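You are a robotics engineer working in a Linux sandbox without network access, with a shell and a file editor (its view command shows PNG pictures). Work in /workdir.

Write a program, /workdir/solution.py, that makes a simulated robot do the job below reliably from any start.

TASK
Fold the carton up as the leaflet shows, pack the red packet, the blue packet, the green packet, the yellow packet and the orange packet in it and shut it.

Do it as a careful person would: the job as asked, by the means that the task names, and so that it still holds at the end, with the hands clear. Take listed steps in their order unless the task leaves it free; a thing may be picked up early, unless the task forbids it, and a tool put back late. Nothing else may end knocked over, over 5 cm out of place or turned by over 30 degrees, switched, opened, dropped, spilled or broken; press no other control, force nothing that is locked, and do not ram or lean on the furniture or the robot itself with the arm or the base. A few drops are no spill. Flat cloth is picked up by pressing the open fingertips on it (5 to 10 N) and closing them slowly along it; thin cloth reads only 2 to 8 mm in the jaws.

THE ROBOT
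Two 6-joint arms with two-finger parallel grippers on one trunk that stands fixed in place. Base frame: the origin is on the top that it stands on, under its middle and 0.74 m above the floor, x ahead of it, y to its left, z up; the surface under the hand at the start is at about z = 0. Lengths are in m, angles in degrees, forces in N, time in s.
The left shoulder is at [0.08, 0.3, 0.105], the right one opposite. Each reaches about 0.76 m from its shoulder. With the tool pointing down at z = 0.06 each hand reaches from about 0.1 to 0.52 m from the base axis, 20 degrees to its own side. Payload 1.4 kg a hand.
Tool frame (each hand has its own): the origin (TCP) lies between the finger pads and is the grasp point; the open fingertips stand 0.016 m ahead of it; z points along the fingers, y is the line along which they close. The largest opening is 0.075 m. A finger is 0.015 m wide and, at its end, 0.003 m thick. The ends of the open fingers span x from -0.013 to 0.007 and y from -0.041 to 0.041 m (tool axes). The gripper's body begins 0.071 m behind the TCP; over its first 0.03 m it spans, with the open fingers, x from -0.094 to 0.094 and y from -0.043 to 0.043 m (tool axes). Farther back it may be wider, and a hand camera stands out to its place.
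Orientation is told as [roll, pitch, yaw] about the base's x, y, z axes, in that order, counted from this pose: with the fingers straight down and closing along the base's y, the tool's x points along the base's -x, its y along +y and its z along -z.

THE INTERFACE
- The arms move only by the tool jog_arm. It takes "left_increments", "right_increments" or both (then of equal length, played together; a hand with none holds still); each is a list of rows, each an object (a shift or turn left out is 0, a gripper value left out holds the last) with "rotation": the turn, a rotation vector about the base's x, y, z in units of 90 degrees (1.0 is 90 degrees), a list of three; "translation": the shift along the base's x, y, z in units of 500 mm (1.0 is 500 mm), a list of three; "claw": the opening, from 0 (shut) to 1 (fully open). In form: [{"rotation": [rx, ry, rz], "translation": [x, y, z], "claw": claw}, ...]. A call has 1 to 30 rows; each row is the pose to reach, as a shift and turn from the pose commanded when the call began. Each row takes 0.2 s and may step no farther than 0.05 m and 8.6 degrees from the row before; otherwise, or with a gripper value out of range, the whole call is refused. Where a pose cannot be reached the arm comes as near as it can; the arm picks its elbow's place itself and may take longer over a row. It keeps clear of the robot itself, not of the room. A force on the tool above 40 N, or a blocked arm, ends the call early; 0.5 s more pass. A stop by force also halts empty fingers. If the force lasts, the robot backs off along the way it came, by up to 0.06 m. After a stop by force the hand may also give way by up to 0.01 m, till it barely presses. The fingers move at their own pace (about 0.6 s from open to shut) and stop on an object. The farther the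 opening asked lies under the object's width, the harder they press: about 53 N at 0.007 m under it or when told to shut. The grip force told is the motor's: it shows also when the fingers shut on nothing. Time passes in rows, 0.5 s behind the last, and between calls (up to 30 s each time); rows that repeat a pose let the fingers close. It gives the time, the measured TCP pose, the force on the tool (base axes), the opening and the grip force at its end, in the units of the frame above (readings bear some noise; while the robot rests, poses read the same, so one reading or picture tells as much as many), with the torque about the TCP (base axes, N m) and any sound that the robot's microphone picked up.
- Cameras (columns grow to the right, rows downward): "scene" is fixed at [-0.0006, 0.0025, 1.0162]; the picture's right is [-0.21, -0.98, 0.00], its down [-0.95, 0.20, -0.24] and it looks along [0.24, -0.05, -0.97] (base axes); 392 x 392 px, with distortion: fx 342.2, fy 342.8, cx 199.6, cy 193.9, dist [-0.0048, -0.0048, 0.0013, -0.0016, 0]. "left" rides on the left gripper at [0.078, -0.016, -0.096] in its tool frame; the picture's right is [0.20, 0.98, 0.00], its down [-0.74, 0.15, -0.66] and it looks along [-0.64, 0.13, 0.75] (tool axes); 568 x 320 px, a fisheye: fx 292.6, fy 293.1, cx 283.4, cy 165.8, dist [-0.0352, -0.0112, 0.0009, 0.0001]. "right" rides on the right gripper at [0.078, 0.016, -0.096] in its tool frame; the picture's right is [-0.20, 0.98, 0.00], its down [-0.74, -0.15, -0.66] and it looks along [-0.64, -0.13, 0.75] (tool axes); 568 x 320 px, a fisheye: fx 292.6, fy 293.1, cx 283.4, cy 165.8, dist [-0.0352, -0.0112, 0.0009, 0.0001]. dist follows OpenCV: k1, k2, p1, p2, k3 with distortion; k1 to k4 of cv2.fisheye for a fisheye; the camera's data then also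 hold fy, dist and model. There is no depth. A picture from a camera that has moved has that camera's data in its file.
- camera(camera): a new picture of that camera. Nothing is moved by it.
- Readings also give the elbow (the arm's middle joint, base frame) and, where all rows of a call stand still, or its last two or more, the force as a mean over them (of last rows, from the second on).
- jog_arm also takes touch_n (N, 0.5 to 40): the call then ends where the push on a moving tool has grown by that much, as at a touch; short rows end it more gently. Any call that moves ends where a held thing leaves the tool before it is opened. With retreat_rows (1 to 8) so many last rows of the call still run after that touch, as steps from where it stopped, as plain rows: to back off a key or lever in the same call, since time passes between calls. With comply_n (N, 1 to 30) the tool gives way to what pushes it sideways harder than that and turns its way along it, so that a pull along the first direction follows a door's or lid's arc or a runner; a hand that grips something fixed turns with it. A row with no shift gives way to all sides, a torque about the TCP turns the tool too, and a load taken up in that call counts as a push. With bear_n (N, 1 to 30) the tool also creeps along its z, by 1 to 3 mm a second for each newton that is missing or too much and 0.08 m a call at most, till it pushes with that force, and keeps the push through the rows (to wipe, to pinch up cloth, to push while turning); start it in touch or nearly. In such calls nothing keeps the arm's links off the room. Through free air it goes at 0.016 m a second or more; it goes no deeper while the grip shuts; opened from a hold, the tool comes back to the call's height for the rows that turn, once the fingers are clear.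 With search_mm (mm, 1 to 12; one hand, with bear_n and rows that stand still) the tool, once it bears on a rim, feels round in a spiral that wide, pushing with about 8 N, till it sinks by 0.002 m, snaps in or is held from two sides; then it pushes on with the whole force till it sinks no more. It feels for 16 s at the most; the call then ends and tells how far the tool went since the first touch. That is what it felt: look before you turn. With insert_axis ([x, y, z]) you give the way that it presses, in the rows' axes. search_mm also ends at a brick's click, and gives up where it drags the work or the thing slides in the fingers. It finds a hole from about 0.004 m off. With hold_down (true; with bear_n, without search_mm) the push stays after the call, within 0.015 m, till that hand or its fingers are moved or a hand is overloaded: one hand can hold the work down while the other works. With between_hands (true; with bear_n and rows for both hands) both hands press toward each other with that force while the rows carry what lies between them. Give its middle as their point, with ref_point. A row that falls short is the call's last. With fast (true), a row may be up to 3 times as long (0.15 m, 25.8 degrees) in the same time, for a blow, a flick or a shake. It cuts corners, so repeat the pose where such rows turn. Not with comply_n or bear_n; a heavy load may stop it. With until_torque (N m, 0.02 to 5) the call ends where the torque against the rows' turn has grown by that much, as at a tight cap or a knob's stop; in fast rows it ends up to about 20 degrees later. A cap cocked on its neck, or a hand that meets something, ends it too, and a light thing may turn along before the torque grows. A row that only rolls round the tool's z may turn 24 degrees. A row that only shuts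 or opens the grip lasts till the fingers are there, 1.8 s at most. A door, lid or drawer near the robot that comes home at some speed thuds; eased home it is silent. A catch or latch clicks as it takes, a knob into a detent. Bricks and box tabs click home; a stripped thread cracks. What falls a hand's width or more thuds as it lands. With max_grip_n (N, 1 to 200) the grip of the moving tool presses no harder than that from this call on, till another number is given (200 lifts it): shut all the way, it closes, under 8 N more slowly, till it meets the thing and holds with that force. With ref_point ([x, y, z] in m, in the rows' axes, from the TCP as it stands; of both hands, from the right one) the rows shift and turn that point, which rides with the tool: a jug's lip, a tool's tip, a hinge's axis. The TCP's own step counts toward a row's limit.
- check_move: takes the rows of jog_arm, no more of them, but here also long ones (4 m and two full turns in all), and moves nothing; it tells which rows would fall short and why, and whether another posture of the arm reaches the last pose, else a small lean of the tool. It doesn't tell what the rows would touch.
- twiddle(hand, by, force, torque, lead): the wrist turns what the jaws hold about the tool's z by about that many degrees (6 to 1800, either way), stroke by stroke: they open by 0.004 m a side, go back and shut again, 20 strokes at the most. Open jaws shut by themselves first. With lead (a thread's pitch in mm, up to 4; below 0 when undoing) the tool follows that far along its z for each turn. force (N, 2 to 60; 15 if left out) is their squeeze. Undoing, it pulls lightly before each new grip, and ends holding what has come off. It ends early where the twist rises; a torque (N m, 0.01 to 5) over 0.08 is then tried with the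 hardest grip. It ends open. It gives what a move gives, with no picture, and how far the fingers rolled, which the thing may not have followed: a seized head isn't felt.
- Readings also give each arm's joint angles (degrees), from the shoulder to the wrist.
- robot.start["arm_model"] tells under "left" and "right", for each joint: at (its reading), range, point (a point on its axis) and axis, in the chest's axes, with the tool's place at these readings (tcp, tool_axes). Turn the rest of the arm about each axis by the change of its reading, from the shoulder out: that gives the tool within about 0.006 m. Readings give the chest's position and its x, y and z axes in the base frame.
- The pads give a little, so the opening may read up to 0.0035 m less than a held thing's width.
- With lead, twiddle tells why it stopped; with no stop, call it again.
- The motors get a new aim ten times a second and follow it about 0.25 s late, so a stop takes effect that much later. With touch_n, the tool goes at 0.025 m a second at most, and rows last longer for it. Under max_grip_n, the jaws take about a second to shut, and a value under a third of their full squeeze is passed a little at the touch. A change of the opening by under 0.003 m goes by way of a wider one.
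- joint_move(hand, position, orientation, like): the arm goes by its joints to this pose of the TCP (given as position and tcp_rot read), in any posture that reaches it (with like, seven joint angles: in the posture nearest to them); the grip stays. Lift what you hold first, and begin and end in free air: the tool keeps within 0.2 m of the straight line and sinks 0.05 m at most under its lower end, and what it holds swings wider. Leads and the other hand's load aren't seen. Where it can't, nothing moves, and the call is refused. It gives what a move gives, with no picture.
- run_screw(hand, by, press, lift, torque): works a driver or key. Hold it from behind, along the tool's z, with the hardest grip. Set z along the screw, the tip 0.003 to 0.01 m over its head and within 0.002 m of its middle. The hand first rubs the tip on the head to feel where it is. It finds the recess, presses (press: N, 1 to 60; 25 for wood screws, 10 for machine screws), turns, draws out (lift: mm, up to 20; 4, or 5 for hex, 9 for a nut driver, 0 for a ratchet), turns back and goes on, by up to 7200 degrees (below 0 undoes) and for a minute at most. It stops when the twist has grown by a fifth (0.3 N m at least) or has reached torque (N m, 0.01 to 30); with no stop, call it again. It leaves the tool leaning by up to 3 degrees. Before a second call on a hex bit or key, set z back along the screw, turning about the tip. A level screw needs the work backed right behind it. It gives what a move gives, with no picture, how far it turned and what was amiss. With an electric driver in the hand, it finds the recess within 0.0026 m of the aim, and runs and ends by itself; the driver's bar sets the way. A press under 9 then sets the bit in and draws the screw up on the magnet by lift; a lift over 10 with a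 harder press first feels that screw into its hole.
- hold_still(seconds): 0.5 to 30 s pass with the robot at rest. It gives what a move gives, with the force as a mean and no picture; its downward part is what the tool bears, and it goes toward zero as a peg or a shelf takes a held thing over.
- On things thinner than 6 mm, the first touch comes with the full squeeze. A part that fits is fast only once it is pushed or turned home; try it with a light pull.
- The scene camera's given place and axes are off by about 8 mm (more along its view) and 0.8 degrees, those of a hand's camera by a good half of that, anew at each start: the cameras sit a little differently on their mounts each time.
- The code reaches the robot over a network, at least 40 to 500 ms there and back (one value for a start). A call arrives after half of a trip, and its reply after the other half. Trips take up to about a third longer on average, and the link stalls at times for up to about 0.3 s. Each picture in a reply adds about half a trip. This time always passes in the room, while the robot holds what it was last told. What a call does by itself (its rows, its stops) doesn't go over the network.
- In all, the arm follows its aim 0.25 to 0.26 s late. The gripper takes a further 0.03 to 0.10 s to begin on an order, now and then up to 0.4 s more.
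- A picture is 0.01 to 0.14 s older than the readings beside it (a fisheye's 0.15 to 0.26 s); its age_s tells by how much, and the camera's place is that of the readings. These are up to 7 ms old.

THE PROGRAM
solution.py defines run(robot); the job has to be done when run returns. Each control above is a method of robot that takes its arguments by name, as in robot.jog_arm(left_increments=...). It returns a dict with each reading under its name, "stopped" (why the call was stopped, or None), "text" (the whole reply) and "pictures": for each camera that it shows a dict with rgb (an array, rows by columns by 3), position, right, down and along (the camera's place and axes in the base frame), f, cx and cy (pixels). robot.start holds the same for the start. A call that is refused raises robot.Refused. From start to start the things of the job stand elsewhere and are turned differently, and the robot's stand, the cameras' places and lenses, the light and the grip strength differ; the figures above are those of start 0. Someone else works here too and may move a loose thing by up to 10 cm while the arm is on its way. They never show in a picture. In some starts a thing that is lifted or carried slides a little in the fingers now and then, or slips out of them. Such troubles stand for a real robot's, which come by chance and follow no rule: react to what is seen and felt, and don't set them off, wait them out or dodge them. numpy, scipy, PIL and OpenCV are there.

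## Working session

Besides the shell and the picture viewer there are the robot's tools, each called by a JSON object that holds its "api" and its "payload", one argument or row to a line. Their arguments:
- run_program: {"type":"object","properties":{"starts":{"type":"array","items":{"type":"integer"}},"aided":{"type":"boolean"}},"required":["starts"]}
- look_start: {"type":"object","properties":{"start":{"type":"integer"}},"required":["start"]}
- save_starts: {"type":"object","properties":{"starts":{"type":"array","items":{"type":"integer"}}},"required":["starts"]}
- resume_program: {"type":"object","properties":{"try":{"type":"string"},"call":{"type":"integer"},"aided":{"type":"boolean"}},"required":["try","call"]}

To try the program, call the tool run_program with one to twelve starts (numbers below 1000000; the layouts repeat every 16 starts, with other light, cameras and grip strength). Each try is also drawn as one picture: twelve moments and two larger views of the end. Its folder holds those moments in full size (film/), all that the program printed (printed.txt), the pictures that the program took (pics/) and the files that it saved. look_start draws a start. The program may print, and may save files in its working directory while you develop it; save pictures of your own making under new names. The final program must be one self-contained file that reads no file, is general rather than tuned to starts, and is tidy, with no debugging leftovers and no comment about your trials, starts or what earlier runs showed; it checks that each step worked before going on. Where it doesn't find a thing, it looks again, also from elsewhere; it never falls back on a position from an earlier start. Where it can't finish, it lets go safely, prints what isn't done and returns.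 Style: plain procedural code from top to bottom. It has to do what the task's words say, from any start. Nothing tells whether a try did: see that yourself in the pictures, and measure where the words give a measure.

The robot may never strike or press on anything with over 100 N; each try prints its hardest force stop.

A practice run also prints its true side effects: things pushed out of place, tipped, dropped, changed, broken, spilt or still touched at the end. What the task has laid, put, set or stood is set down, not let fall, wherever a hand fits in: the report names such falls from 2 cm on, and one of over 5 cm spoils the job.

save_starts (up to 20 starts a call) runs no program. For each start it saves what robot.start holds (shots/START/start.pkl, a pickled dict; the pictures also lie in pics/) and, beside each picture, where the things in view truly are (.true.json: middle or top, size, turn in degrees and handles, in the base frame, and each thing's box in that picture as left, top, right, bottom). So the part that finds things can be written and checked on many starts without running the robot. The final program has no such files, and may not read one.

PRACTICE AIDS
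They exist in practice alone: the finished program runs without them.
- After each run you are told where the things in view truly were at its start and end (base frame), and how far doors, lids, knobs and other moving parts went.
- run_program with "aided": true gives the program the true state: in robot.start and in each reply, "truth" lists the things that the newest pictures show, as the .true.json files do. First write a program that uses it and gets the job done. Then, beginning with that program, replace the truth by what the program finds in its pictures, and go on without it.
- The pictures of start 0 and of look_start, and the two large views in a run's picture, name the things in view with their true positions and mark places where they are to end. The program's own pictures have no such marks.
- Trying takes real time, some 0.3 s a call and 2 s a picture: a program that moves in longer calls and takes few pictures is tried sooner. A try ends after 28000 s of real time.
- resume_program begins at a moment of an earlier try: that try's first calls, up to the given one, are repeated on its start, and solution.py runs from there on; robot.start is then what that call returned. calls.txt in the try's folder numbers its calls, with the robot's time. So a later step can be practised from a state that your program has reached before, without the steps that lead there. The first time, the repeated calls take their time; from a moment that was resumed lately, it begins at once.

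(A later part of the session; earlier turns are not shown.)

```bash
cd /workdir && cat src/front.py && cat src/lid.py && cat src/dev1.py
```

```text
# ---------------------------------------------------------------- the front wall
CROSSWISE = placed(0.23, -0.01, -90)


def facing(box):
    """The carton's frame as the hands work on it from its front (left hand) and its back (right hand)."""
    return box @ frame(rz(np.pi / 2))


def nose_down(box, degrees):
    return box @ hinged((-66.5, 0, 1.5), (0, -1, 0), degrees)


def profile(*links):
    """y and z, seen from the side, of the end of links (length, angle) that start at a crease of the base."""
    return (66.5, 1.5) + sum(length * np.array(cos_sin(angle)) for length, angle in links)


def swing_box():
    """Take the left wall and slide the box round, its lid in the air; tipping it on the way bends the front wall up."""
    box, midway = carton(), placed(0.225, -0.032, -44)
    at = lambda site, z=22: spot(site, 'left', 0, 99, z, 1, -8)
    slide = lambda A, B: [pose(at(nose_down(between(A, B, k), 13))) for k in np.linspace(0, 1, 5)]
    move(left=[pose(at(box, 70), 0.5, pace=0.04), pose(at(box)), pose(claw=0, rows=3), pose(rows=2)], right=parked('right'))
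    if bend('front') < 18:
        move(left=slide(box, midway) + [pose(at(nose_down(midway, a)), force=(0, 0, -a / 12)) for a in (25, 40, 55)])
        rest(3)
        move(left=[pose(at(nose_down(midway, a))) for a in (40, 25)])
        expect('front', 24)
        box = midway
    goal = CROSSWISE @ placed(0, 0, -2)
    move(left=slide(box, goal) + [pose(at(goal), rows=3), pose(), pose(claw=0.4, rows=3), pose(), pose(at(goal, 70))])
    expect_at(CROSSWISE)


def turn_crosswise():
    lies_well = lambda: lies_at(CROSSWISE, 0.03, 10) and bend('front') >= 18

    def check():
        inspect('left', ['front'])
        return lies_well()

    if not lies_well():
        attempt('turning the carton', swing_box, check)


def on_inner(wall, over, along, off=0):
    """y and z of a point on the inner wall, which stands at the angle over to the front wall; off counts outward."""
    return profile((45, wall), (6.8, wall + min(over, 90)), (along, wall + over), (off, wall + over - 90))


def crease_top():
    """Take the inner wall between the fingers and bend it round one fingertip at the front wall's upper crease."""
    turn_crosswise()
    site, start = facing(carton()), bend('front')

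    def at(wall, lean, gap, out=0, lift=0):
        c, s = cos_sin(lean)
        y, z = on_inner(wall, 0, -12, -2 - lift) + out * np.array((s, c))
        return pose(spot(site, 'left', 48, y, z, lean, -15, finger=-gap / 2), gap / 75)

    entry = lambda along: pose(spot(site, 'left', 48, *on_inner(start, 0, along, -4), 52, -15), 0.45)
    move(right=hold_down(site, 'right', -15, 48, 42, 20),
         left=[above(entry(62)['aim'], 0.08, 0.45), entry(62), entry(10), at(28, 48, 26, lift=4)])
    move(left=[at(30, 30, 24), at(22, 5, 24), at(14, -15, 24), at(8, -28, 22)])
    rest(3)
    move(left=[at(16, -5, 24), at(22, 10, 30), at(22, 10, 30, 62)], right=[pose(), pose(), *raised('right')])
    for name, angle in (('front', 26), ('top', 35), ('inner', 2)):
        expect(name, angle)


def roll_front():
    """Push the front wall up and the inner wall over the ears, till a finger stands on each side of the two."""
    site, wall, over = facing(carton()), bend('front'), bend('top') + bend('inner')

    def behind(wall, over, along=31, off=3):
        y, z = on_inner(wall, over, along, off)
        total = wall + over
        gap = np.interp(total, (125, 170), (0, 1)) * (np.interp(total, (180, 240), (90, 72)) - y)
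        T = spot(site, 'left', 48, y, z, np.interp(total, (80, 130, 210), (40, 30, 3)), finger=-gap / 2)
        return pose(T, gap / 75, (0, 0, -np.interp(total, (110, 150, 190, 250), (0, 2, 5, 3))), rows=2)

    stages = [(22, 55), (35, 62), (50, 64), (64, 66), (76, 70), (84, 80), (86, 95), (87, 108), (87, 120), (87, 135), (88, 150)]
    outside = behind(wall, over, 60, 20)
    move(right=hold_down(site, 'right', -15, 48, 42, 26),
         left=[above(outside['aim'], 0.1, outside['claw']), outside, behind(wall, over, off=10)])
    move(left=[behind(*stage) for stage in stages if sum(stage) > wall + over])
    rest(1)
    for name, angle in (('front', 55), ('top', 55), ('inner', 40)):
        expect(name, angle, 12)


def latch_front():
    """Squeeze the inner wall against the front wall, then stroke it down till its tabs click into the base."""
    site, clicks = facing(carton()), world['clicks']
    at = lambda y, z, lean: spot(site, 'left', 48, y, z, lean)
    move(left=pose(at(58, 20, 0), 0.33, rows=2), right=raised('right') + [parked('right')])
    move(left=[pose(at(60, 17, -16), 0.3, rows=3), pose(at(61, 19, -16), 0.17, rows=3), pose(rows=2)])
    move(left=[pose(at(62, 22, lean), width / 75, rows=3) for lean, width in ((-8, 12), (0, 8), (2, 4))])
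    move(grip=12, left=[pose(at(63, 22, 0), rows=2), pose(at(63, 18, 0), force=(0, 0, -18), rows=4, lead=0)])
    move(grip=200, left=[pose(at(63, 16, 0), 0.2, rows=2), pose(claw=0.6, rows=3), pose(at(63, 100, 0))])
    expect_at(carton(), 10)
    if world['clicks'] > clicks:
        for name, angle in (('front', 89), ('top', 82), ('inner', 97), ('left side', 88), ('right side', 88)):
            expect(name, angle, 2)


def close_front():
    def step():
        if bend('top') + bend('inner') < 18:
            crease_top()
            inspect('left', ['front', 'top'])
        turn_crosswise()
        roll_front()
        latch_front()

    def check():
        inspect('left', ['front', 'inner'])
        return bend('front') > 80 and bend('top') + bend('inner') > 165

    attempt('locking the front wall', step, check)


# ---------------------------------------------------------------- the back wall and the lid
FOR_WINGS, FOR_SHUTTING = placed(0.27, 0.02, -108), placed(0.265, 0.02, -85)


def on_lid(wall, lid, along, off=0):
    """y and z of a point on the lid, seen from the side; off counts outward."""
    return profile((45, wall), (along, wall + lid), (off, wall + lid - 90))


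def at_front(box, z=22):
    return spot(facing(box), 'left', 45, 63, z, 0, -5)


def take_front(goal=None):
    """Take the front wall with the left hand, and slide the tray to the goal."""
    box = carton()
    way = [pose(at_front(box, 75), 0.5, pace=0.04), pose(at_front(box)), pose(claw=0.07, rows=3), pose(rows=2)]
    if goal is not None:
        way += [pose(at_front(goal), rows=4), pose(force=(0, 0, -3), lead=0)]
        expect_at(goal)
    move(left=way)


def leave_front():
    move(left=[pose(claw=0.45, force=(0, 0, 0), rows=3), pose(), *raised('left', 0.075)])


def raise_back():
    """Tip the tray by its front wall, catch the lid on a finger and push the back wall up against the ears."""
    def behind(site, y, z, lean, gap=75, pitch=0):
        return pose(spot(facing(site), 'right', -25, y, z, lean, pitch, finger=gap / 2), gap / 75)

    box, goal = carton(), placed(0.26, 0, -88)
    tipped = nose_down(goal, 22)
    take_front()
    move(left=[pose(at_front(nose_down(box, 22))), pose(at_front(tipped))], right=behind(tipped, 290, -25, 62))
    move(right=behind(tipped, 228, -28, 62))
    move(left=pose(at_front(goal), force=(0, 0, -3), rows=5), right=behind(goal, *on_lid(35, 0, 108), 58))
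    move(right=[behind(goal, *on_lid(wall, lid, 104, 2), lean, 50, -15)
                for wall, lid, lean in ((55, 0, 52), (72, 0, 45), (90, 0, 40), (90, 12, 35))])
    rest(3)
    move(right=[behind(goal, *on_lid(wall, 0, along, 2), 45, 60) for wall, along in ((80, 104), (60, 105), (38, 115), (38, 180))])
    leave_front()
    expect_at(goal)
    expect('back', 44)
    expect('lid', 1, 3)


def fold_wing(name):
    """Take a wing by its corner and twist it in."""
    side, start, rests = SIDE[name.split()[0]], bend(name), bend('back') + 0.7 * bend('lid')

    def at(wall, angle, along=205):
        wing = FOR_WINGS @ hinged((66.6, 0, 1.5), (0, -1, 0), wall) @ hinged((173, side * 91.9, 1.5), (side, 0, 0), angle)
        R = wing[:3, :3] @ np.array([[0, 0, -1], [-side, 0, 0], [0, side, 0]])
        return frame(R, apply(wing, np.array([along, side * 123, 1.5]) / 1000) - R @ TIP)

    first = max(12, start)
    take_front(FOR_WINGS)
    move(right=[pose(at(55, max(50, start), 295), 0.7, pace=0.04), pose(at(rests + 2, first + 3, 245)), pose(at(rests, first))])
    move(right=[pose(at(48, first), 0, rows=4), pose(rows=2)] + [pose(at(min(40 + a / 3, 60), a)) for a in np.linspace(first + 18, 160, 10)])
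    rest(3)
    move(right=[pose(at(wall, a)) for wall, a in ((58, 140), (52, 120), (46, 97))] + [pose(claw=0.25, rows=3), pose(at(46, 90, 295))])
    leave_front()
    expect(name, 88)


def fold_flap():
    wall, start = bend('back') + 0.7 * bend('lid'), bend('flap')

    def at(wall, angle, out=14):
        return spot(facing(FOR_WINGS), 'right', -10, *profile((168, wall), (out, wall + angle)), 90 - wall - angle, -20)

    take_front(FOR_WINGS)
    move(right=[pose(at(wall, min(start, 25), 55), 0.8, pace=0.04), pose(at(wall, start))])
    move(right=[pose(claw=0, rows=4), pose(rows=2)] + [pose(at(wall + (18 - wall) * k, start + (108 - start) * k)) for k in np.linspace(0.2, 1, 5)])
    rest(3)
    move(right=[pose(at(22, 75)), pose(at(wall - 12, 55), 0.2, rows=3), pose(at(wall - 2, 35, 20), 0.7), pose(at(wall - 2, 25, 55))])
    leave_front()
    expect('flap', 60)


def fold_lid():
    attempt('raising the back wall', raise_back, lambda: bent('left', 34, 'back'))
    for name in ('right wing', 'left wing'):
        attempt('folding the ' + name, lambda: fold_wing(name), lambda: bent('left', 80, name))
    attempt('folding the flap', fold_flap, lambda: bent('left', 50, 'flap'))


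def insist(hand, tolerance=0.003, most=9):
    """Bear on harder or softer till the loaded hand stands at its aim."""
    for _ in range(3):
        miss = apply(arms[hand]['aim'], TIP) - tip(hand)
        if np.linalg.norm(miss) < tolerance:
            return
        J = jacobian(hand, arms[hand]['read'])[:3]
        force = arms[hand]['force'][:3] + np.linalg.solve(J / STIFFNESS @ J.T + 0.0003 * np.eye(3), miss)
        move(**{hand: pose(force=force * min(1, most / np.linalg.norm(force)))})


def shut_lid():
    """The right hand brings the lid over and backs the carton; the left tucks the flap in behind the front wall."""
    if not lies_at(FOR_SHUTTING, 0.02, 7):
        take_front(FOR_SHUTTING)
        leave_front()
        inspect('left')
    site, flap = facing(carton()), bend('flap') - 3

    def lid(wall, angle, along, lean, gap=0, inward=0, down=0, **more):
        T = spot(site, 'right', 0, *on_lid(wall, angle, along, 3), lean, np.interp(wall, (30, 90), (8, -4)), finger=-gap / 2 - 1)
        return pose(T, gap / 75, toward(site, 'right', 0, -inward, -down), **more)

    def front(y, z, inward=0, down=0, lean=45, **more):
        return pose(spot(site, 'left', 0, y, z, lean, -8), 0, toward(site, 'left', 0, -inward, -down), **more)

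    def tuck(angle, over, off=3, **more):
        y, z = profile((45, 90), (123, 90 + angle), (21, 90 + angle + over), (off, angle + over))
        return front(-y, z, **more)

    move(right=[lid(45, 0, 185, 35), lid(33, 0, 160, 55), lid(24, 0, 145, 62), lid(27, 0, 100, 62)],
         left=[front(70, 80, lean=55), front(65, 58, lean=55), front(65, 50, lean=55), front(65, 50, 1, 7, 55, lead=0, rows=2)])
    move(right=[lid(45, 0, 98, 62), lid(65, 0, 80, 60), lid(85, 0, 60, 55, 0, 1), lid(90, 15, 58, 50, 20, 2)])
    move(right=[lid(90, 35, 59, 45, 45, 2, 1), lid(90, 50, 60, 42, 70, 2, 1), lid(90, 63, 60, 42, 75, 3, 1)])
    move(left=[front(70, 55, lean=55), front(100, 65), front(100, 85), tuck(63, flap - 5, 20), tuck(63, flap)],
         right=pose(force=toward(site, 'right', 0, -2, -2), lead=0))
    move(left=[tuck(63, 75, inward=1, down=1), tuck(63, 95, inward=3)])
    move(left=tuck(65, 120, 0, inward=4, lean=50), right=pose(force=toward(site, 'right', 0, -5, -4)))
    insist('left')
    move(left=tuck(72, 118, 0, inward=4, down=1, lean=50), right=lid(90, 72, 61, 39, 75, 4, 3))
    move(left=tuck(78, 112, 0, inward=4, down=1), right=lid(90, 80, 62, 35, 75, 4, 3))
    move(left=front(90, 60), right=lid(90, 82, 62, 35, 75, 0, 3))
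    move(right=[lid(90, 85, 63, 33, 75, 0, 4), lid(90, 91, 64, 30, 75, 0, 7)])
    rest(3)
    move(right=[lid(90, 85, 55, 30, 75), pose(spot(site, 'right', 0, 80, 90, 30, -8))])
    for name, angle in (('back', 88), ('lid', 94), ('flap', 85)):
        expect(name, angle, 3)

import pickle, time, sys, base64
np.set_printoptions(precision=1,suppress=True,linewidth=170)
LOG=[]; TRUE={}; STATES={}; NOTES=open('notes.txt','w'); RESUME=None
def note(*w): NOTES.write(' '.join(map(str,w))+'\n');NOTES.flush()
def print(*w): note('PRINT',*w)
class Spy:
    def __init__(s,r): s.r=r; s.Refused=r.Refused; s.start=r.start; s.n=0
    def __getattr__(s,name):
        def call(**kw):
            if 'aim' in arms['left']: STATES[s.n]=pickle.dumps((known,{k:v for k,v in world.items() if k not in('robot','reply')},CLAW))
            r=getattr(s.r,name)(**kw); s.n+=1; CLAW.update({h:kw[h+'_increments'][-1]['claw'] for h in HANDS if h+'_increments' in kw})
            for t in r.get('truth',[]): TRUE[t['name'].replace('carton ','')]=dict(t,n=s.n)
            if name=='camera': LOG.append((kw['camera'],r['pictures'][kw['camera']],{h:dict(a) for h,a in arms.items()},dict(TRUE),s.n,STATES[s.n-1]))
            for l in r['text'].split('\n'):
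                if l and not l.startswith(('left_','right_','chest','clock','taken')) and not re.search('joints allow|stops so far',l): note('   !',s.n,name,re.sub('approached as far as the arm can: |; the commanded.*|; shor.*','',l))
            return r
        return call
CLAW={}
SHORT={'left side':'LS','right side':'RS','left front ear':'LF','right front ear':'RF','left back ear':'LB','right back ear':'RB','front wall':'F','wall top':'T','inner wall':'I','back wall':'B','lid':'L','lid flap':'P','left lid wing':'LW','right lid wing':'RW'}
MINE=dict(zip(CREASES,'F T I B L P LS RS LF RF LB RB LW RW'.split()))
def true_box():
    if 'carton' not in TRUE: return carton()
    c=TRUE['carton'];return placed(*c['centre'][:2],c['yaw']+90)
LAST={};I=lambda v:','.join('%d'%x for x in np.round(v))
def say(label='',hands=HANDS):
    n=world['robot'].n;B=inverse(true_box());r=world['reply'];out=[]
    if 'carton' in TRUE:
        c=TRUE['carton'];now={'box':I([*(np.array(c['centre'])*1000),c['yaw']+90,c['tilt']]),**{SHORT[k]:'%d'%round(t['now']) for k,t in sorted(TRUE.items()) if k in SHORT}}
        now.update({k[:3]:I([*(np.array(t['centre'])*1000),t['yaw'],t['tilt']]) for k,t in TRUE.items() if k.endswith('packet') and 'centre' in t})
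        out=['%s=%s'%(k,v) for k,v in now.items() if LAST.get(k,'0')!=v];LAST.update(now)
    note(n,label,*out,*['| %s %s e%s f%s w%.0f'%(h[0],I(apply(B,tip(h))*1000),I(B[:3,:3]@(tip(h)-apply(arms[h]['aim'],TIP))*1000),I(B[:3,:3]@r[h+'_ft_force']),r[h+'_gripper_width']*1000) for h in hands])
def snap(*cams):
    for cam in cams: world['robot'].camera(camera=cam)
_move,_rest,_look,_believe=move,rest,look,believe
def move(**k):
    label=sys._getframe(1).f_code.co_name
    try: _move(**k)
    finally:
        if label!='go_look': say(label,[h for h in HANDS if h in k])
def rest(t): _rest(t);say('rest',())
def believe(fit): _believe(fit);LAST['fit']=fit
def look(hand,doubts=(),**k):
    t=time.process_time();ok=_look(hand,doubts,**k);out=[]
    if 'carton' in TRUE:
        c=TRUE['carton'];out=['err',I(known['mean'][PLACE]-[c['centre'][0]*1000,c['centre'][1]*1000,c['yaw']+90])]
    T={SHORT[k]:t['now'] for k,t in TRUE.items() if k in SHORT and t['n']>=world['robot'].n-1}
    out+=['%s=%d'%(k,round(bend(n)))+('(%+d)'%round(bend(n)-T[k]) if k in T else '') for n,k in MINE.items() if n in doubts or abs(bend(n)-T.get(k,bend(n)))>4]
    note(world['robot'].n,'LOOK',hand[0],'%.2f'%share_found(LAST['fit']) if ok else 'LOST',I(known['mean'][PLACE]),*out,'%.0fs'%(time.process_time()-t));return ok
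def run(robot):
    begin(Spy(robot))
    for t in robot.start.get('truth',[]): TRUE.setdefault(t['name'].replace('carton ',''),dict(t,n=0))
    if RESUME:
        k,w,c=pickle.loads(base64.b64decode(RESUME[1]));known.update(k);world.update(w);world['robot'].n+=RESUME[0]
        for h in HANDS: take_over(h);arms[h].update(aim=tool(h),claw=c[h])
    try: main()
    except (Trouble,Unfinished) as e: note('TROUBLE',e)
    finally: pickle.dump(LOG,open('log.pkl','wb'));pickle.dump(STATES,open('states.pkl','wb'))
```

```bash
cd /workdir && cat src/kin.py src/cam.py src/see.py
```

```text
import re

import numpy as np
import cv2
from scipy.ndimage import gaussian_filter1d, maximum_filter, maximum_filter1d
from scipy.spatial.transform import Rotation

HANDS = ('left', 'right')
SIDE = {'left': 1.0, 'right': -1.0}

# ---------------------------------------------------------------- kinematics
DOWN = np.diag([-1.0, 1.0, -1.0])
FLANGE = np.array([[0.0, 0, 1], [0, 1, 0], [-1, 0, 0]])
WRIST_TO_TCP = np.array([0.044, 0.0, 0.1663])
UPPER, FORE, FORE_RISE, WRIST = 0.264, 0.245, 0.06, 0.074
Q_LOW = np.radians([-148, -88, -88, -88, -88, -118])
Q_HIGH = np.radians([148, 118, 85, 88, 88, 118])


def rx(a):
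    c, s = np.cos(a), np.sin(a)
    return np.array([[1, 0, 0], [0, c, -s], [0, s, c]])


def ry(a):
    c, s = np.cos(a), np.sin(a)
    return np.array([[c, 0, s], [0, 1, 0], [-s, 0, c]])


def rz(a):
    c, s = np.cos(a), np.sin(a)
    return np.array([[c, -s, 0], [s, c, 0], [0, 0, 1]])


def turn(vector):
    return cv2.Rodrigues(np.asarray(vector, float))[0]


def turn_vector(R):
    return Rotation.from_matrix(R).as_rotvec()


def frame(R=np.eye(3), p=(0, 0, 0)):
    T = np.eye(4)
    T[:3, :3], T[:3, 3] = R, p
    return T


def inverse(T):
    return frame(T[:3, :3].T, -T[:3, :3].T @ T[:3, 3])


def apply(T, points):
    return np.asarray(points, float) @ T[:3, :3].T + T[:3, 3]


def chain(hand, q):
    """The tool's frame, and a point and the axis of each joint."""
    R = rz(q[0])
    p = np.array([0.06, 0.3 * SIDE[hand], 0.105])
    points, axes = [p], [R[:, 2]]
    for link, rotation, angle, axis in (((0.02, 0, 0), ry, q[1], 1), ((0, 0, UPPER), ry, q[2], 1),
                                        ((FORE, 0, FORE_RISE), ry, q[3], 1), ((WRIST, 0, 0), rz, q[4], 2),
                                        ((0, 0, 0), rx, q[5], 0)):
        p = p + R @ link
        points.append(p)
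        axes.append(R[:, axis])
        R = R @ rotation(angle)
    R = R @ FLANGE
    return frame(R, p + R @ WRIST_TO_TCP), np.array(points), np.array(axes)


def forward(hand, q):
    return chain(hand, q)[0]


def joints_for(hand, T):
    """The joint angles of a tool frame; the elbow's lies outside its range where it is too far."""
    R = T[:3, :3]
    w = T[:3, 3] - R @ WRIST_TO_TCP - (0.06, 0.3 * SIDE[hand], 0.105)
    swing = np.arctan2(w[1], w[0])
    M = rz(-swing) @ R @ FLANGE.T
    pitch = np.arctan2(-M[2, 0], M[0, 0])
    lean = np.arcsin(np.clip(M[1, 0], -1, 1))
    roll = np.arctan2(-M[1, 2], M[1, 1])
    x = np.hypot(w[0], w[1]) - 0.02 - WRIST * np.cos(pitch)
    z = w[2] + WRIST * np.sin(pitch)
    fore = np.hypot(FORE, FORE_RISE)
    bend = np.arccos(np.clip((x * x + z * z - UPPER ** 2 - fore ** 2) / (2 * UPPER * fore), -1, 1))
    shoulder = np.arctan2(x, z) - np.arctan2(fore * np.sin(bend), UPPER + fore * np.cos(bend))
    elbow = bend - np.arctan2(FORE, FORE_RISE) if bend > 0 else -np.pi
    return np.array([swing, shoulder, elbow, pitch - shoulder - elbow, lean, roll])


def joint_room(hand, T):
    """Degrees left to the nearest end of a joint at this tool frame."""
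    q = joints_for(hand, T)
    return np.degrees(min((q - Q_LOW).min(), (Q_HIGH - q).min()))


def joints_read(reply, hand):
    a, s = reply[hand + '_joint angles'], SIDE[hand]
    return np.radians([-s * a[0], a[1], a[3] - 90, a[4], s * (a[5] - 90), -s * a[6]])


def tool_read(reply, hand):
    R = Rotation.from_euler('xyz', reply[hand + '_tcp_rot'], degrees=True).as_matrix() @ DOWN
    return frame(R, reply[hand + '_position'])


# ---------------------------------------------------------------- cameras
def camera_frame(picture):
    R = np.array([picture['right'], picture['down'], picture['along']], float).T
    u, _, vt = np.linalg.svd(R)
    return frame(u @ vt, picture['position'])


def project(picture, points):
    """Pixels of points that are given in the camera's own frame."""
    x, y, z = np.moveaxis(np.asarray(points, float), -1, 0)
    k = picture['dist']
    if picture['model'] == 'fisheye':
        r = np.hypot(x, y) + 1e-12
        t = np.minimum(np.arctan2(r, z), 1.5)
        t2 = t * t
        s = t * (1 + t2 * (k[0] + t2 * (k[1] + t2 * (k[2] + t2 * k[3])))) / r
        u, v = x * s, y * s
    else:
        x, y = x / np.maximum(z, 1e-3), y / np.maximum(z, 1e-3)
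        r2 = np.minimum(x * x + y * y, 2.0)
        s = 1 + r2 * (k[0] + r2 * (k[1] + r2 * k[4]))
        u = x * s + 2 * k[2] * x * y + k[3] * (r2 + 2 * x * x)
        v = y * s + 2 * k[3] * x * y + k[2] * (r2 + 2 * y * y)
    return np.stack([picture['cx'] + picture['f'] * u, picture['cy'] + picture['fy'] * v], -1)


def rays(picture, pixels):
    """Unit rays, in the camera's own frame, through pixels of a hand camera."""
    pixels = np.asarray(pixels, float)
    u = (pixels[..., 0] - picture['cx']) / picture['f']
    v = (pixels[..., 1] - picture['cy']) / picture['fy']
    r, k = np.hypot(u, v) + 1e-12, picture['dist']
    t = r
    for _ in range(6):
        t2 = t * t
        t = r / (1 + t2 * (k[0] + t2 * (k[1] + t2 * (k[2] + t2 * k[3]))))
    return np.stack([u / r * np.sin(t), v / r * np.sin(t), np.cos(t)], -1)


def sample(image, pixels):
    pixels = np.asarray(pixels, np.float32)
    flat = pixels.reshape(-1, 2)
    width = 1024
    flat = np.vstack([flat, np.zeros((-len(flat) % width or width, 2), np.float32)]).reshape(-1, width, 2)
    out = cv2.remap(image, flat, None, cv2.INTER_LINEAR, borderMode=cv2.BORDER_CONSTANT)
    return out.reshape((-1,) + image.shape[2:])[:pixels.size // 2].reshape(pixels.shape[:-1] + image.shape[2:])


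# ---------------------------------------------------------------- the carton's cut (mm; x toward the lid, z inward)
def band(start, end, width, tapered=None):
    return [(start, -width), (start, width), (end, tapered or width), (end, -(tapered or width))]


# Each panel with its parent and its corners; the first two corners lie on its crease.
PANELS = {'base': (None, band(-66.5, 66.6, 96.5)),
          'front': ('base', band(-66.5, -111.5, 96.5)),
          'top': ('front', band(-111.5, -118.3, 93.1)),
          'inner': ('top', band(-118.3, -161.4, 93.1, 90.5)),
          'back': ('base', band(66.6, 111.6, 96.5)),
          'lid': ('back', band(111.6, 234.6, 91.9)),
          'flap': ('lid', band(234.6, 272.6, 87.8, 75.4))}
for name, parent, corners in (
        ('side', 'base', [(-63.2, 96.5), (63.2, 96.5), (63.2, 141.6), (-63.2, 141.6)]),
        ('front ear', '{} side', [(-63.2, 99.9), (-63.2, 139.7), (-101.3, 139.7), (-121.7, 129.6), (-121.7, 99.9)]),
        ('back ear', '{} side', [(63.2, 99.9), (63.2, 139.7), (96.7, 139.7), (116.3, 129.6), (116.3, 99.9)]),
        ('wing', 'lid', [(228.9, 91.9), (117, 91.9), (120.4, 101), (131.1, 113), (146.9, 123), (159.6, 129.1),
                         (214.7, 129.1)])):
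    PANELS.update({f'{hand} {name}': (parent.format(hand), np.array(corners) * (1, SIDE[hand])) for hand in HANDS})
CREASES = list(PANELS)[1:]
SLOTS = [((-59.8, 37), (-59.8, 70)), ((-59.8, -37), (-59.8, -70))]


def hinged(point, axis, degrees):
    """The turn about a line through a point given in mm."""
    R, p = turn(np.radians(degrees) * np.array(axis)), np.array(point) / 1000
    return frame(R, p - R @ p)


def placed(x, y, yaw):
    return frame(rz(np.radians(yaw)), (x, y, 0))


def borders(name):
    """The starts, ends and outward normals of a panel's borders."""
    starts = np.c_[PANELS[name][1], np.zeros(len(PANELS[name][1]))]
    ends = np.roll(starts, -1, 0)
    out = np.cross(ends - starts, (0, 0, 1))
    return starts, ends, out / np.linalg.norm(out, axis=1)[:, None] * np.sign(out[0] @ (starts[0] - starts.mean(0)))


BORDERS = {name: borders(name) for name in PANELS}


def panel_frames(box, angles):
    frames = {'base': box}
    for name, angle in zip(CREASES, angles):
        starts, _, out = BORDERS[name]
        frames[name] = frames[PANELS[name][0]] @ hinged(starts[0] + (0, 0, 1.5), (-out[0, 1], out[0, 0], 0), angle)
    return frames


def pieces(start, end, length=6.0):
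    """A line given in mm as short pieces in m."""
    marks = np.linspace(start, end, max(2, round(np.linalg.norm(np.subtract(end, start)) / length) + 1)) / 1000
    return np.stack([marks[:-1], marks[1:]], 1)


def hidden(points, eye, frames):
    """Which of the points lie behind a panel."""
    behind = np.zeros(len(points), bool)
    for name, (starts, _, out) in BORDERS.items():
        normals = np.vstack([out, (0, 0, 1), (0, 0, -1)])
        levels = np.r_[(out * starts).sum(1) - 0.3, 2.6, -0.4] / 1000
        near, far = (apply(inverse(frames[name]), p) @ normals.T - levels for p in (points, eye))
        share = near / (near - far + 1e-12)
        behind |= np.where(near > far, share, 0).max(1, initial=0) < np.where(near > far, 1, share).min(1, initial=1)
    return behind


def carton_lines(box, angles, eye):
    """For each panel, in its own frame, the pieces of edges and creases that show from this place."""
    frames, lines = panel_frames(box, angles), {}
    bends = dict(zip(CREASES, np.radians(angles)))
    for name, (starts, ends, out) in BORDERS.items():
        seen_from = apply(inverse(frames[name]), eye) * 1000
        if name == 'base':
            found = [pieces((*a, 3), (*b, 3)) for a, b in SLOTS]
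        else:
            corner = (0, 0, 1.5) - out[0] * 1.5 * np.tan(np.clip(bends[name], 0, 2) / 2)
            found = [pieces(starts[0] + shift, ends[0] + shift) for shift in ((0, 0, 1.5) + corner, (0, 0, 0))
                     if bends[name] > 0.3]
            for a, b, normal in zip(starts[1:], ends[1:], out[1:]):
                up = (0, 0, 1.5 + np.sign(seen_from[2]) * (0.5 if normal @ (seen_from - a) > 0 else 1.5))
                if not any(parent == name and BORDERS[child][2][0] @ normal < -0.999 for child, (parent, _) in PANELS.items()):
                    found.append(pieces(a + up, b + up))
        lines[name] = np.vstack(found + [np.zeros((0, 2, 3))])
    shows = ~hidden(np.vstack([apply(frames[name], line.mean(1)) for name, line in lines.items()]), eye, frames)
    parts = np.split(shows, np.cumsum([len(line) for line in lines.values()]))
    return {name: line[part] for (name, line), part in zip(lines.items(), parts)}


# ---------------------------------------------------------------- fitting lines to a picture
def edge_peaks(image, free, ends, reach, polarity):
    """Across each piece, the places and weights of the most marked steps and thin lines."""
    way = ends[:, 1] - ends[:, 0]
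    across = way[:, ::-1] * (-1, 1) / (np.linalg.norm(way, axis=1)[:, None] + 1e-9)
    offsets = np.arange(-reach - 5, reach + 5.1, 0.5)
    grid = ends.mean(1)[:, None] + across[:, None] * offsets[:, None]
    profile = np.mean([sample(image, grid + way[:, None] * k) for k in np.linspace(-0.5, 0.5, 5)], 0)
    step, line = (gaussian_filter1d(profile, width, axis=1, order=order) for width, order in ((2.0, 1), (2.8, 2)))
    step -= gaussian_filter1d(profile, 8, axis=1, order=1)
    energy = np.maximum(polarity * step[..., 0], 0) if polarity else np.sqrt((step ** 2 + (3.6 * line) ** 2).sum(2))
    clear = sample(free, grid) > 0.99
    floor = np.clip(3.5 * np.median(energy[clear]), 0.005, 0.014) if clear.any() else 1
    tops = (energy >= np.roll(energy, 1, 1)) & (energy > np.roll(energy, -1, 1)) & clear & (np.abs(offsets) <= reach)
    best = np.argsort(-energy * tops, 1)[:, :8]
    strength = np.take_along_axis(energy * tops, best, 1) ** 2
    rival = np.take_along_axis(maximum_filter1d(energy * tops, 13, 1), best, 1) ** 2
    return across, offsets[best], strength / (rival + floor ** 2), clear[:, len(offsets) // 2]


def fit_lines(picture, image, free, model, mean, spread, polarity=0):
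    """The state near its mean whose lines lie best on the picture's edges, with its spread and the pieces' hits.

    model(state) gives a function that tells, for nearby states, the ends of the visible pieces in the camera's frame.
    """
    root = np.linalg.cholesky(spread)
    unit, luck = np.eye(len(mean)), np.random.default_rng(0)
    best = np.zeros(len(mean))
    for scatter, tries in ((1.0, 60), (0.3, 20), (0.05, 1)):
        state = mean + root @ best
        lines = model(state)
        ends = project(picture, lines(state))
        shifts = np.stack([project(picture, lines(state + 0.001 * column)).mean(1) for column in root.T], 2)
        shifts = (shifts - ends.mean(1)[..., None]) / 0.001
        reach = int(np.clip(2.5 * scatter * np.percentile(np.linalg.norm(shifts, axis=(1, 2)), 97), 6, 70))
        across, places, weights, clear = edge_peaks(image, free, ends, reach, polarity)
        J = (shifts * across[..., None]).sum(1)
        worth = clear * np.clip(np.linalg.norm(ends[:, 1] - ends[:, 0], axis=1) / 5, 0.2, 1.3)
        places = places + (J @ best)[:, None]
        guesses = best + scatter * luck.normal(size=(tries, len(mean))) * np.linspace(0, 1.4, tries)[:, None]
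        for loose in (0.3, 0.25, 0.2, 0.15, 0.1, 0.07, 0.05, 0.03, 0.02, 0, 0, 0):
            variance = 1.2 ** 2 + (J * J).sum(1) * loose ** 2 * scatter
            near = weights * np.exp(-0.5 * (places - (guesses @ J.T)[..., None]) ** 2 / variance[:, None])
            total = near.sum(2)
            pull = worth * total / (total + 0.25) / (5 * variance)
            sureness = (J.T * pull[:, None]) @ J + unit
            aims = (near * places).sum(2) / (total + 1e-12)
            guesses = np.linalg.solve(sureness, ((pull * aims) @ J)[..., None])[..., 0]
        hits = near.max(2) * worth
        k = np.argmax(hits.sum(1) - 0.7 * (guesses ** 2).sum(1))
        best = guesses[k]
    return dict(mean=mean + root @ best, spread=root @ np.linalg.solve(sureness[k], root.T), hits=hits[k], worth=worth,
                score=hits[k].sum() - 0.2 * worth.sum() - 0.7 * best @ best, ends=ends)


# ---------------------------------------------------------------- what is known of the arms and the carton
# One state, in mm and degrees: each arm's errors (six joint zeros, six joint scales, its foot's place, its tool's length),
# each camera's mount, the joints' play in the newest picture, the carton's place and the angles of its creases.
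ARM = {'left': np.arange(0, 16), 'right': np.arange(16, 32)}
MOUNT = {'left': np.arange(32, 38), 'right': np.arange(38, 44)}
PLAY, PLACE, BENDS = np.arange(44, 50), np.arange(50, 53), np.arange(53, 53 + len(CREASES))
ARM_MEAN = [0, 0, -0.3, 0.6, 0, 0, -1.25, -0.55, -0.2, -0.6, -0.6, -0.7, 2, 0, -1.7, -6]
ARM_SPREAD = [0.7, 0.4, 0.6, 1.8, 1.5, 2.6, 0.3, 0.25, 0.25, 0.35, 0.4, 0.3, 8, 3.5, 1.5, 2]
PLAY_SPREAD = [0.12, 0.15, 0.1, 0.2, 0.2, 0.35]
CAMERA_PLACE = {'left': (78.2, -16.27, -96.15), 'right': (78.2, 16.27, -96.15)}
CAMERA_TURN = {'left': (-34.35, -27.95, 74.67), 'right': (-29.5, -36.25, 96.8)}
FINGER_OUTLINE = np.array([(-24.6, 0, -10), (-3.9, 0, 16), (7.96, 0, 16), (7.96, 2.7, 16), (7.96, 7.55, -10.8), (7.96, 15.57, -30)])
FINGER_SECTIONS = [(16, -4, 2.7), (-10, -24.6, 7.4), (-33, -50, 17), (-50, -94, 24), (-72, -94, 24)]
known = {}


def forget():
    known['mean'] = np.r_[ARM_MEAN * 2, np.zeros(21 + len(CREASES))]
    known['spread'] = np.diag(np.r_[ARM_SPREAD * 2, [4, 4, 5, 0.5, 0.5, 0.7] * 2, PLAY_SPREAD, [100] * 3, [0.05] * len(CREASES)] ** 2)


def suppose(index, values, spreads):
    """Put new beliefs in place of the old ones."""
    known['spread'][index, :] = known['spread'][:, index] = 0
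    known['spread'][index, index] = np.square(spreads)
    known['mean'][index] = values


def mount(hand, error=np.zeros(6)):
    return frame(turn(np.radians(error[3:])) @ turn(np.radians(CAMERA_TURN[hand])), (CAMERA_PLACE[hand] + error[:3]) / 1000)


def truly(hand, q, errors):
    """Where the tool truly is at these joint readings."""
    T = forward(hand, q + np.radians(errors[:6] + errors[6:12] * (q - np.radians([-45 * SIDE[hand], 0, 20, 65, 0, 0]))))
    T[:3, 3] += (errors[12:15] + errors[15] * (T[:3, 2] + (0, 0, 1))) / 1000
    return T


def joints_to(hand, T):
    """The joint readings at which the tool truly is at this frame."""
    aim = T
    for _ in range(3):
        aim = aim @ inverse(truly(hand, joints_for(hand, aim), known['mean'][ARM[hand]])) @ T
    return joints_for(hand, aim)


def tool_seen(view, hand, state):
    return truly(hand, view['joints'][hand] + np.radians(state[PLAY]), state[ARM[hand]])


def eye_frame(view, state):
    return tool_seen(view, view['hand'], state) @ mount(view['hand'], state[MOUNT[view['hand']]])


def box_frame(state):
    return placed(*state[PLACE] / (1000, 1000, 1))


def prepare(hand, picture, joints, widths):
    """A picture with what is needed to read it."""
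    logs = np.log(picture['rgb'].astype(np.float32) + 10)
    shades = logs @ np.array([[0.25, 0.5, 0.25], [-0.9, 0.6, 0.3]], np.float32).T
    joints = {**joints, hand: joints_for(hand, camera_frame(picture) @ inverse(mount(hand)))}
    return dict(picture, hand=hand, joints=joints, widths=widths, shades=shades)


def unmasked(view):
    """Where in the picture neither a finger nor the lens's rim hides the room."""
    free = (cv2.blur(view['rgb'].max(2), (5, 5)) > 14).astype(np.uint8)
    to_eye = inverse(eye_frame(view, known['mean']))
    for hand in HANDS:
        T, half = to_eye @ tool_seen(view, hand, known['mean']), view['widths'][hand] * 500
        for side in (1, -1):
            rings = [[(x, side * (half + y), z) for x in (back, 8) for y in (0, thick * (1 if x > 0 else 0.6))]
                     for z, back, thick in FINGER_SECTIONS]
            for a, b in zip(rings, rings[1:]):
                corners = apply(T, np.array(a + b) / 1000)
                if (corners[:, 2] > 0.01).all():
                    cv2.fillConvexPoly(free, cv2.convexHull(project(view, corners).round().astype(np.int32)), 0)
    return cv2.erode(free, np.ones((7, 7), np.uint8), borderValue=0).astype(np.float32)


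def fit_mount(view):
    """Learn from the outline of the open fingers how the camera sits on the hand."""
    hand = view['hand']
    outline = FINGER_OUTLINE + (0, OPENING * 500, 0)
    lines = np.vstack([pieces(a, b, 2.5) for way in (outline, outline[::-1] * (1, -1, 1)) for a, b in zip(way, way[1:])])
    red = view['rgb'][..., [0, 0]].astype(np.float32) / 400
    return fit_lines(view, red, np.ones(red.shape[:2], np.float32),
                     lambda _: lambda state: apply(inverse(mount(hand, state[MOUNT[hand]])), lines),
                     known['mean'], known['spread'], polarity=-1)


def fit_carton(view):
    names = []

    def model(guess):
        lines = carton_lines(box_frame(guess), guess[BENDS], eye_frame(view, guess)[:3, 3])
        names[:] = [name for name, line in lines.items() for _ in line]

        def ends(state):
            frames = panel_frames(inverse(eye_frame(view, state)) @ box_frame(state), state[BENDS])
            return np.vstack([apply(frames[name], line) for name, line in lines.items()])
        return ends

    fit = fit_lines(view, view['shades'], unmasked(view), model, known['mean'], known['spread'])
    return dict(fit, names=np.array(names))


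def ground(view, height, cell):
    """A grid of points over the table and their pixels."""
    x, y = np.meshgrid(np.arange(-0.1, 0.62, cell), np.arange(-0.7, 0.7, cell))
    points = np.stack([x, y, np.full(x.shape, height)], -1)
    return points, project(view, apply(inverse(eye_frame(view, known['mean'])), points))


def blank_places(view, count=4, cell=0.004):
    """The likeliest places of the flat blank: where its outline parts lighter card from darker table."""
    points, pixels = ground(view, 0.003, cell)
    free = sample(unmasked(view), pixels)
    red, _, blue = np.moveaxis(sample(cv2.blur(view['rgb'], (3, 3)), pixels).astype(np.float32), -1, 0)
    free = cv2.erode(free * (red > 1.25 * blue), np.ones((3, 3), np.uint8))
    light = sample(cv2.blur(view['shades'], (3, 3)), pixels) @ np.float32([1, 2])
    light = cv2.GaussianBlur(light * free, (0, 0), 1.5) / (cv2.GaussianBlur(free, (0, 0), 1.5) + 1e-6)
    slope = np.array(np.gradient(light)[::-1]) * free
    slope = [cv2.GaussianBlur(part / (np.hypot(*slope) + 0.03), (0, 0), 1.5) for part in slope]
    yaws, size, scores = np.arange(-72, 73, 3), round(0.3 / cell), []
    for yaw in yaws:
        shape = np.zeros((2 * size + 1,) * 2, np.float32)
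        for starts, _, _ in BORDERS.values():
            cv2.fillConvexPoly(shape, (apply(placed(0, 0, yaw), starts)[:, :2] / 1000 / cell + size).round().astype(np.int32), 1)
        scores.append(sum(cv2.filter2D(part, -1, rim, borderType=cv2.BORDER_CONSTANT)
                          for part, rim in zip(slope, np.gradient(shape)[::-1])))
    scores = np.array(scores) * (np.hypot(points[..., 0] - 0.2, points[..., 1]) < 0.28)
    tops = np.argsort(-scores * (scores == maximum_filter(scores, (5, 9, 9))), None)[:count]
    return [(*points[row, column, :2] * 1000, yaws[k]) for k, row, column in zip(*np.unravel_index(tops, scores.shape))]


def believe(fit):
    known.update(mean=fit['mean'].copy(), spread=(fit['spread'] + fit['spread'].T) / 2)
    suppose(PLAY, 0, PLAY_SPREAD)
```

View /workdir/start0/pics/000_scene.png

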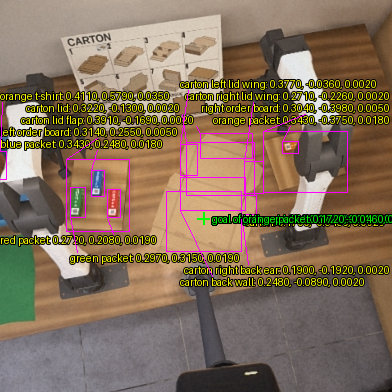

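```bash
cd /workdir && ls; ls runs | tail -30; ls runs/054_start1 runs/054_start1/film; cat dev.py; cat t30.py; cat br.sh; cat src/e24.py src/e20.py
```

```text
br.sh
dev.py
env.sh
kin0.py
last.sh
local.py
mk.sh
mont.py
notes.txt
old
pics
runs
shots
sim.py
solution.py
src
start0
t1.py
t10.py
t11.py
t12.py
t13.py
t14.py
t15.py
t16.py
t2.py
t20.py
t21.py
t22.py
t23.py
t24.py
t25.py
t26.py
t27.py
t28.py
t3.py
t30.py
t4.py
t5.py
t6.py
t7.py
t8.py
t9.py
tr.py
tr2.py
v
042_start0
043_start0
044_start0
045_start0
046_start0
047_start0
048_start0
049_start1
049_start10
049_start2
049_start3
049_start4
049_start5
049_start6
049_start7
049_start8
049_start9
050_start12
050_start13
050_start7
050_start9
051_start12
051_start7
052_start3
052_start7
052_start9
053_start7
054_start1
054_start3
054_start7
runs/054_start1:
calls.txt
film
film.png
log.pkl
notes.txt
pics
printed.txt
solution.py
states.pkl

runs/054_start1/film:
00_0s.png
01_31s.png
02_56s.png
03_86s.png
04_115s.png
05_155s.png
06_193s.png
07_245s.png
08_312s.png
09_394s.png
10_496s.png
11_614s.png
import pickle,sys,os,glob,json
for f in ('kin','cam'): exec(open(f'/workdir/src/{f}.py').read())
from mont import mont
np.set_printoptions(precision=2,suppress=True,linewidth=170)
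def rect(pic,C,s=2.5,z=0.003,xr=(-0.2,0.3),yr=(-0.17,0.17)):
    X,Y=np.meshgrid(np.arange(xr[0],xr[1],0.001/s),np.arange(yr[1],yr[0],-0.001/s))
    P=np.stack([X,Y,X*0+z],-1)
    return sample(np.ascontiguousarray(pic['rgb'][...,::-1]),project(pic,apply(inverse(C),P)))
import time,copy
from tr import truth
exec(open('/workdir/src/see.py').read())
forget();KNOWN0=copy.deepcopy(known)
def views(run):
    L=pickle.load(open(f'runs/{run}/log.pkl','rb'))
    return [dict(prepare(l[0],l[1],{h:l[2][h]['read'] for h in HANDS},{h:l[2][h].get('width',l[2][h]['claw']*.075) for h in HANDS}),arms=l[2],truth=l[3],n=l[4]) for l in L if l[0] in HANDS]
OPENING=.075
def drawn(view,fit,s=1,text=''):
    v=cv2.resize(view['rgb'][...,::-1],None,fx=s,fy=s,interpolation=cv2.INTER_CUBIC)
    for e,h,w in zip(fit['ends'],fit['hits'],fit['worth']):
        if w>0: cv2.circle(v,tuple(((e.mean(0)+.5)*s-.5).round().astype(int)),1,(0,160,0) if h>.4*w else (255,0,0),-1)
    v=v[::-1,::-1].copy();cv2.putText(v,text,(4,14),0,.5,(0,255,255),1);return v
CEN={'carton':(0,0),'carton lid':(173.1,0),'carton lid flap':(252.7,0),'carton back wall':(89.1,0),'carton front wall':(-89,0),'carton wall top':(-114.9,0),'carton inner wall':(-140.9,0)}
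for h in HANDS: CEN.update({f'carton {h} {n}':(x,y*SIDE[h]) for n,x,y in (('side',0,119),('back ear',88.5,119.7),('front ear',-92.3,119.7),('lid wing',175.7,108.7))})
def true_place(T):
    from scipy.optimize import least_squares
    K=[k for k in CEN if k in T];f=lambda x:np.concatenate([apply(placed(x[0],x[1],x[2]),(*CEN[k],0))[:2]-np.array(T[k]['centre'][:2])*1000 for k in K])
    c=T['carton'];r=least_squares(f,[c['centre'][0]*1000,c['centre'][1]*1000,c['yaw']+90]);return r.x
from dev import *
run=sys.argv[1];ns=list(map(int,sys.argv[2:]))
L=pickle.load(open(f'runs/{run}/log.pkl','rb'));ST=pickle.load(open(f'runs/{run}/states.pkl','rb'));V=views(run);ims=[]
for v in V:
    if v['n'] in ns:
        known.update(pickle.loads(ST[min(v['n'],max(ST))])[0]);known['spread']=known['spread']*1
        fit=fit_carton(v);ims.append(drawn(v,fit,float(os.environ.get("S",1)),str(v['n'])+v['hand']))
mont(ims,"v/m.png",3 if len(ims)>4 else 2)
# brief: looks, prints and troubles of a run number
for r in runs/$1_*; do echo $r; sed -n "/${2:-lift_side}/,\$p" $r/notes.txt | awk '/LOOK/{sub(/LOOK/,last);print;next} /PRINT|TROUBLE|!/{print;next} !/rest|let_go|leave_front/{last=$2}' | cut -c1-${3:-120} | uniq -f2 | head -${4:-40}; done
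def main():
    find_carton();place_blank(.012);calibrate();raise_side('left');raise_side('right');fold_ears();close_front();fold_lid();shut_lid();inspect('left');rest(3)
def polar(h,head,rad,z,pitch=0,lean=0,roll=0):
    a=np.radians(head)*SIDE[h]
    return frame(rz(a)@ry(np.radians(pitch))@rx(np.radians(-SIDE[h]*lean))@rz(np.radians(SIDE[h]*roll))@DOWN,(0.06+rad*np.cos(a),0.3*SIDE[h]+rad*np.sin(a),z))
def main():
    for h in HANDS:
        arms[h]['offset']=np.zeros(6);arms[h]['aim']=tool(h)
        if 'pictures' in world['robot'].start: LOG.append((h,world['robot'].start['pictures'][h],{h:dict(a) for h,a in arms.items()},world['robot'].start.get('truth'),0))
    inner=[(-45,.19,.135,-4,0,0),(-55,.25,.14,-4,0,-20),(-25,.33,.13,0,0,-75),(-35,.33,.09,-5,20,-10),(-58,.26,.09,-25,15,50),(-58,.24,.08,-5,-10,45),(-60,.2,.1,-15,-10,-10)]
    outer=[(-15,.22,.135,-4,0,0),(-5,.17,.135,-4,0,0),(30,.2,.135,-4,0,0),(55,.2,.135,-4,0,0)]
    for h in HANDS:
        for i,v in enumerate(inner):
            w={h:pose(polar(h,*v),1,pace=.04)}
            if i<len(outer): w[other(h)]=pose(polar(other(h),*outer[i if h=='right' else 3-i]),1,pace=.04)
            go('v',**w);snap(*w)
```

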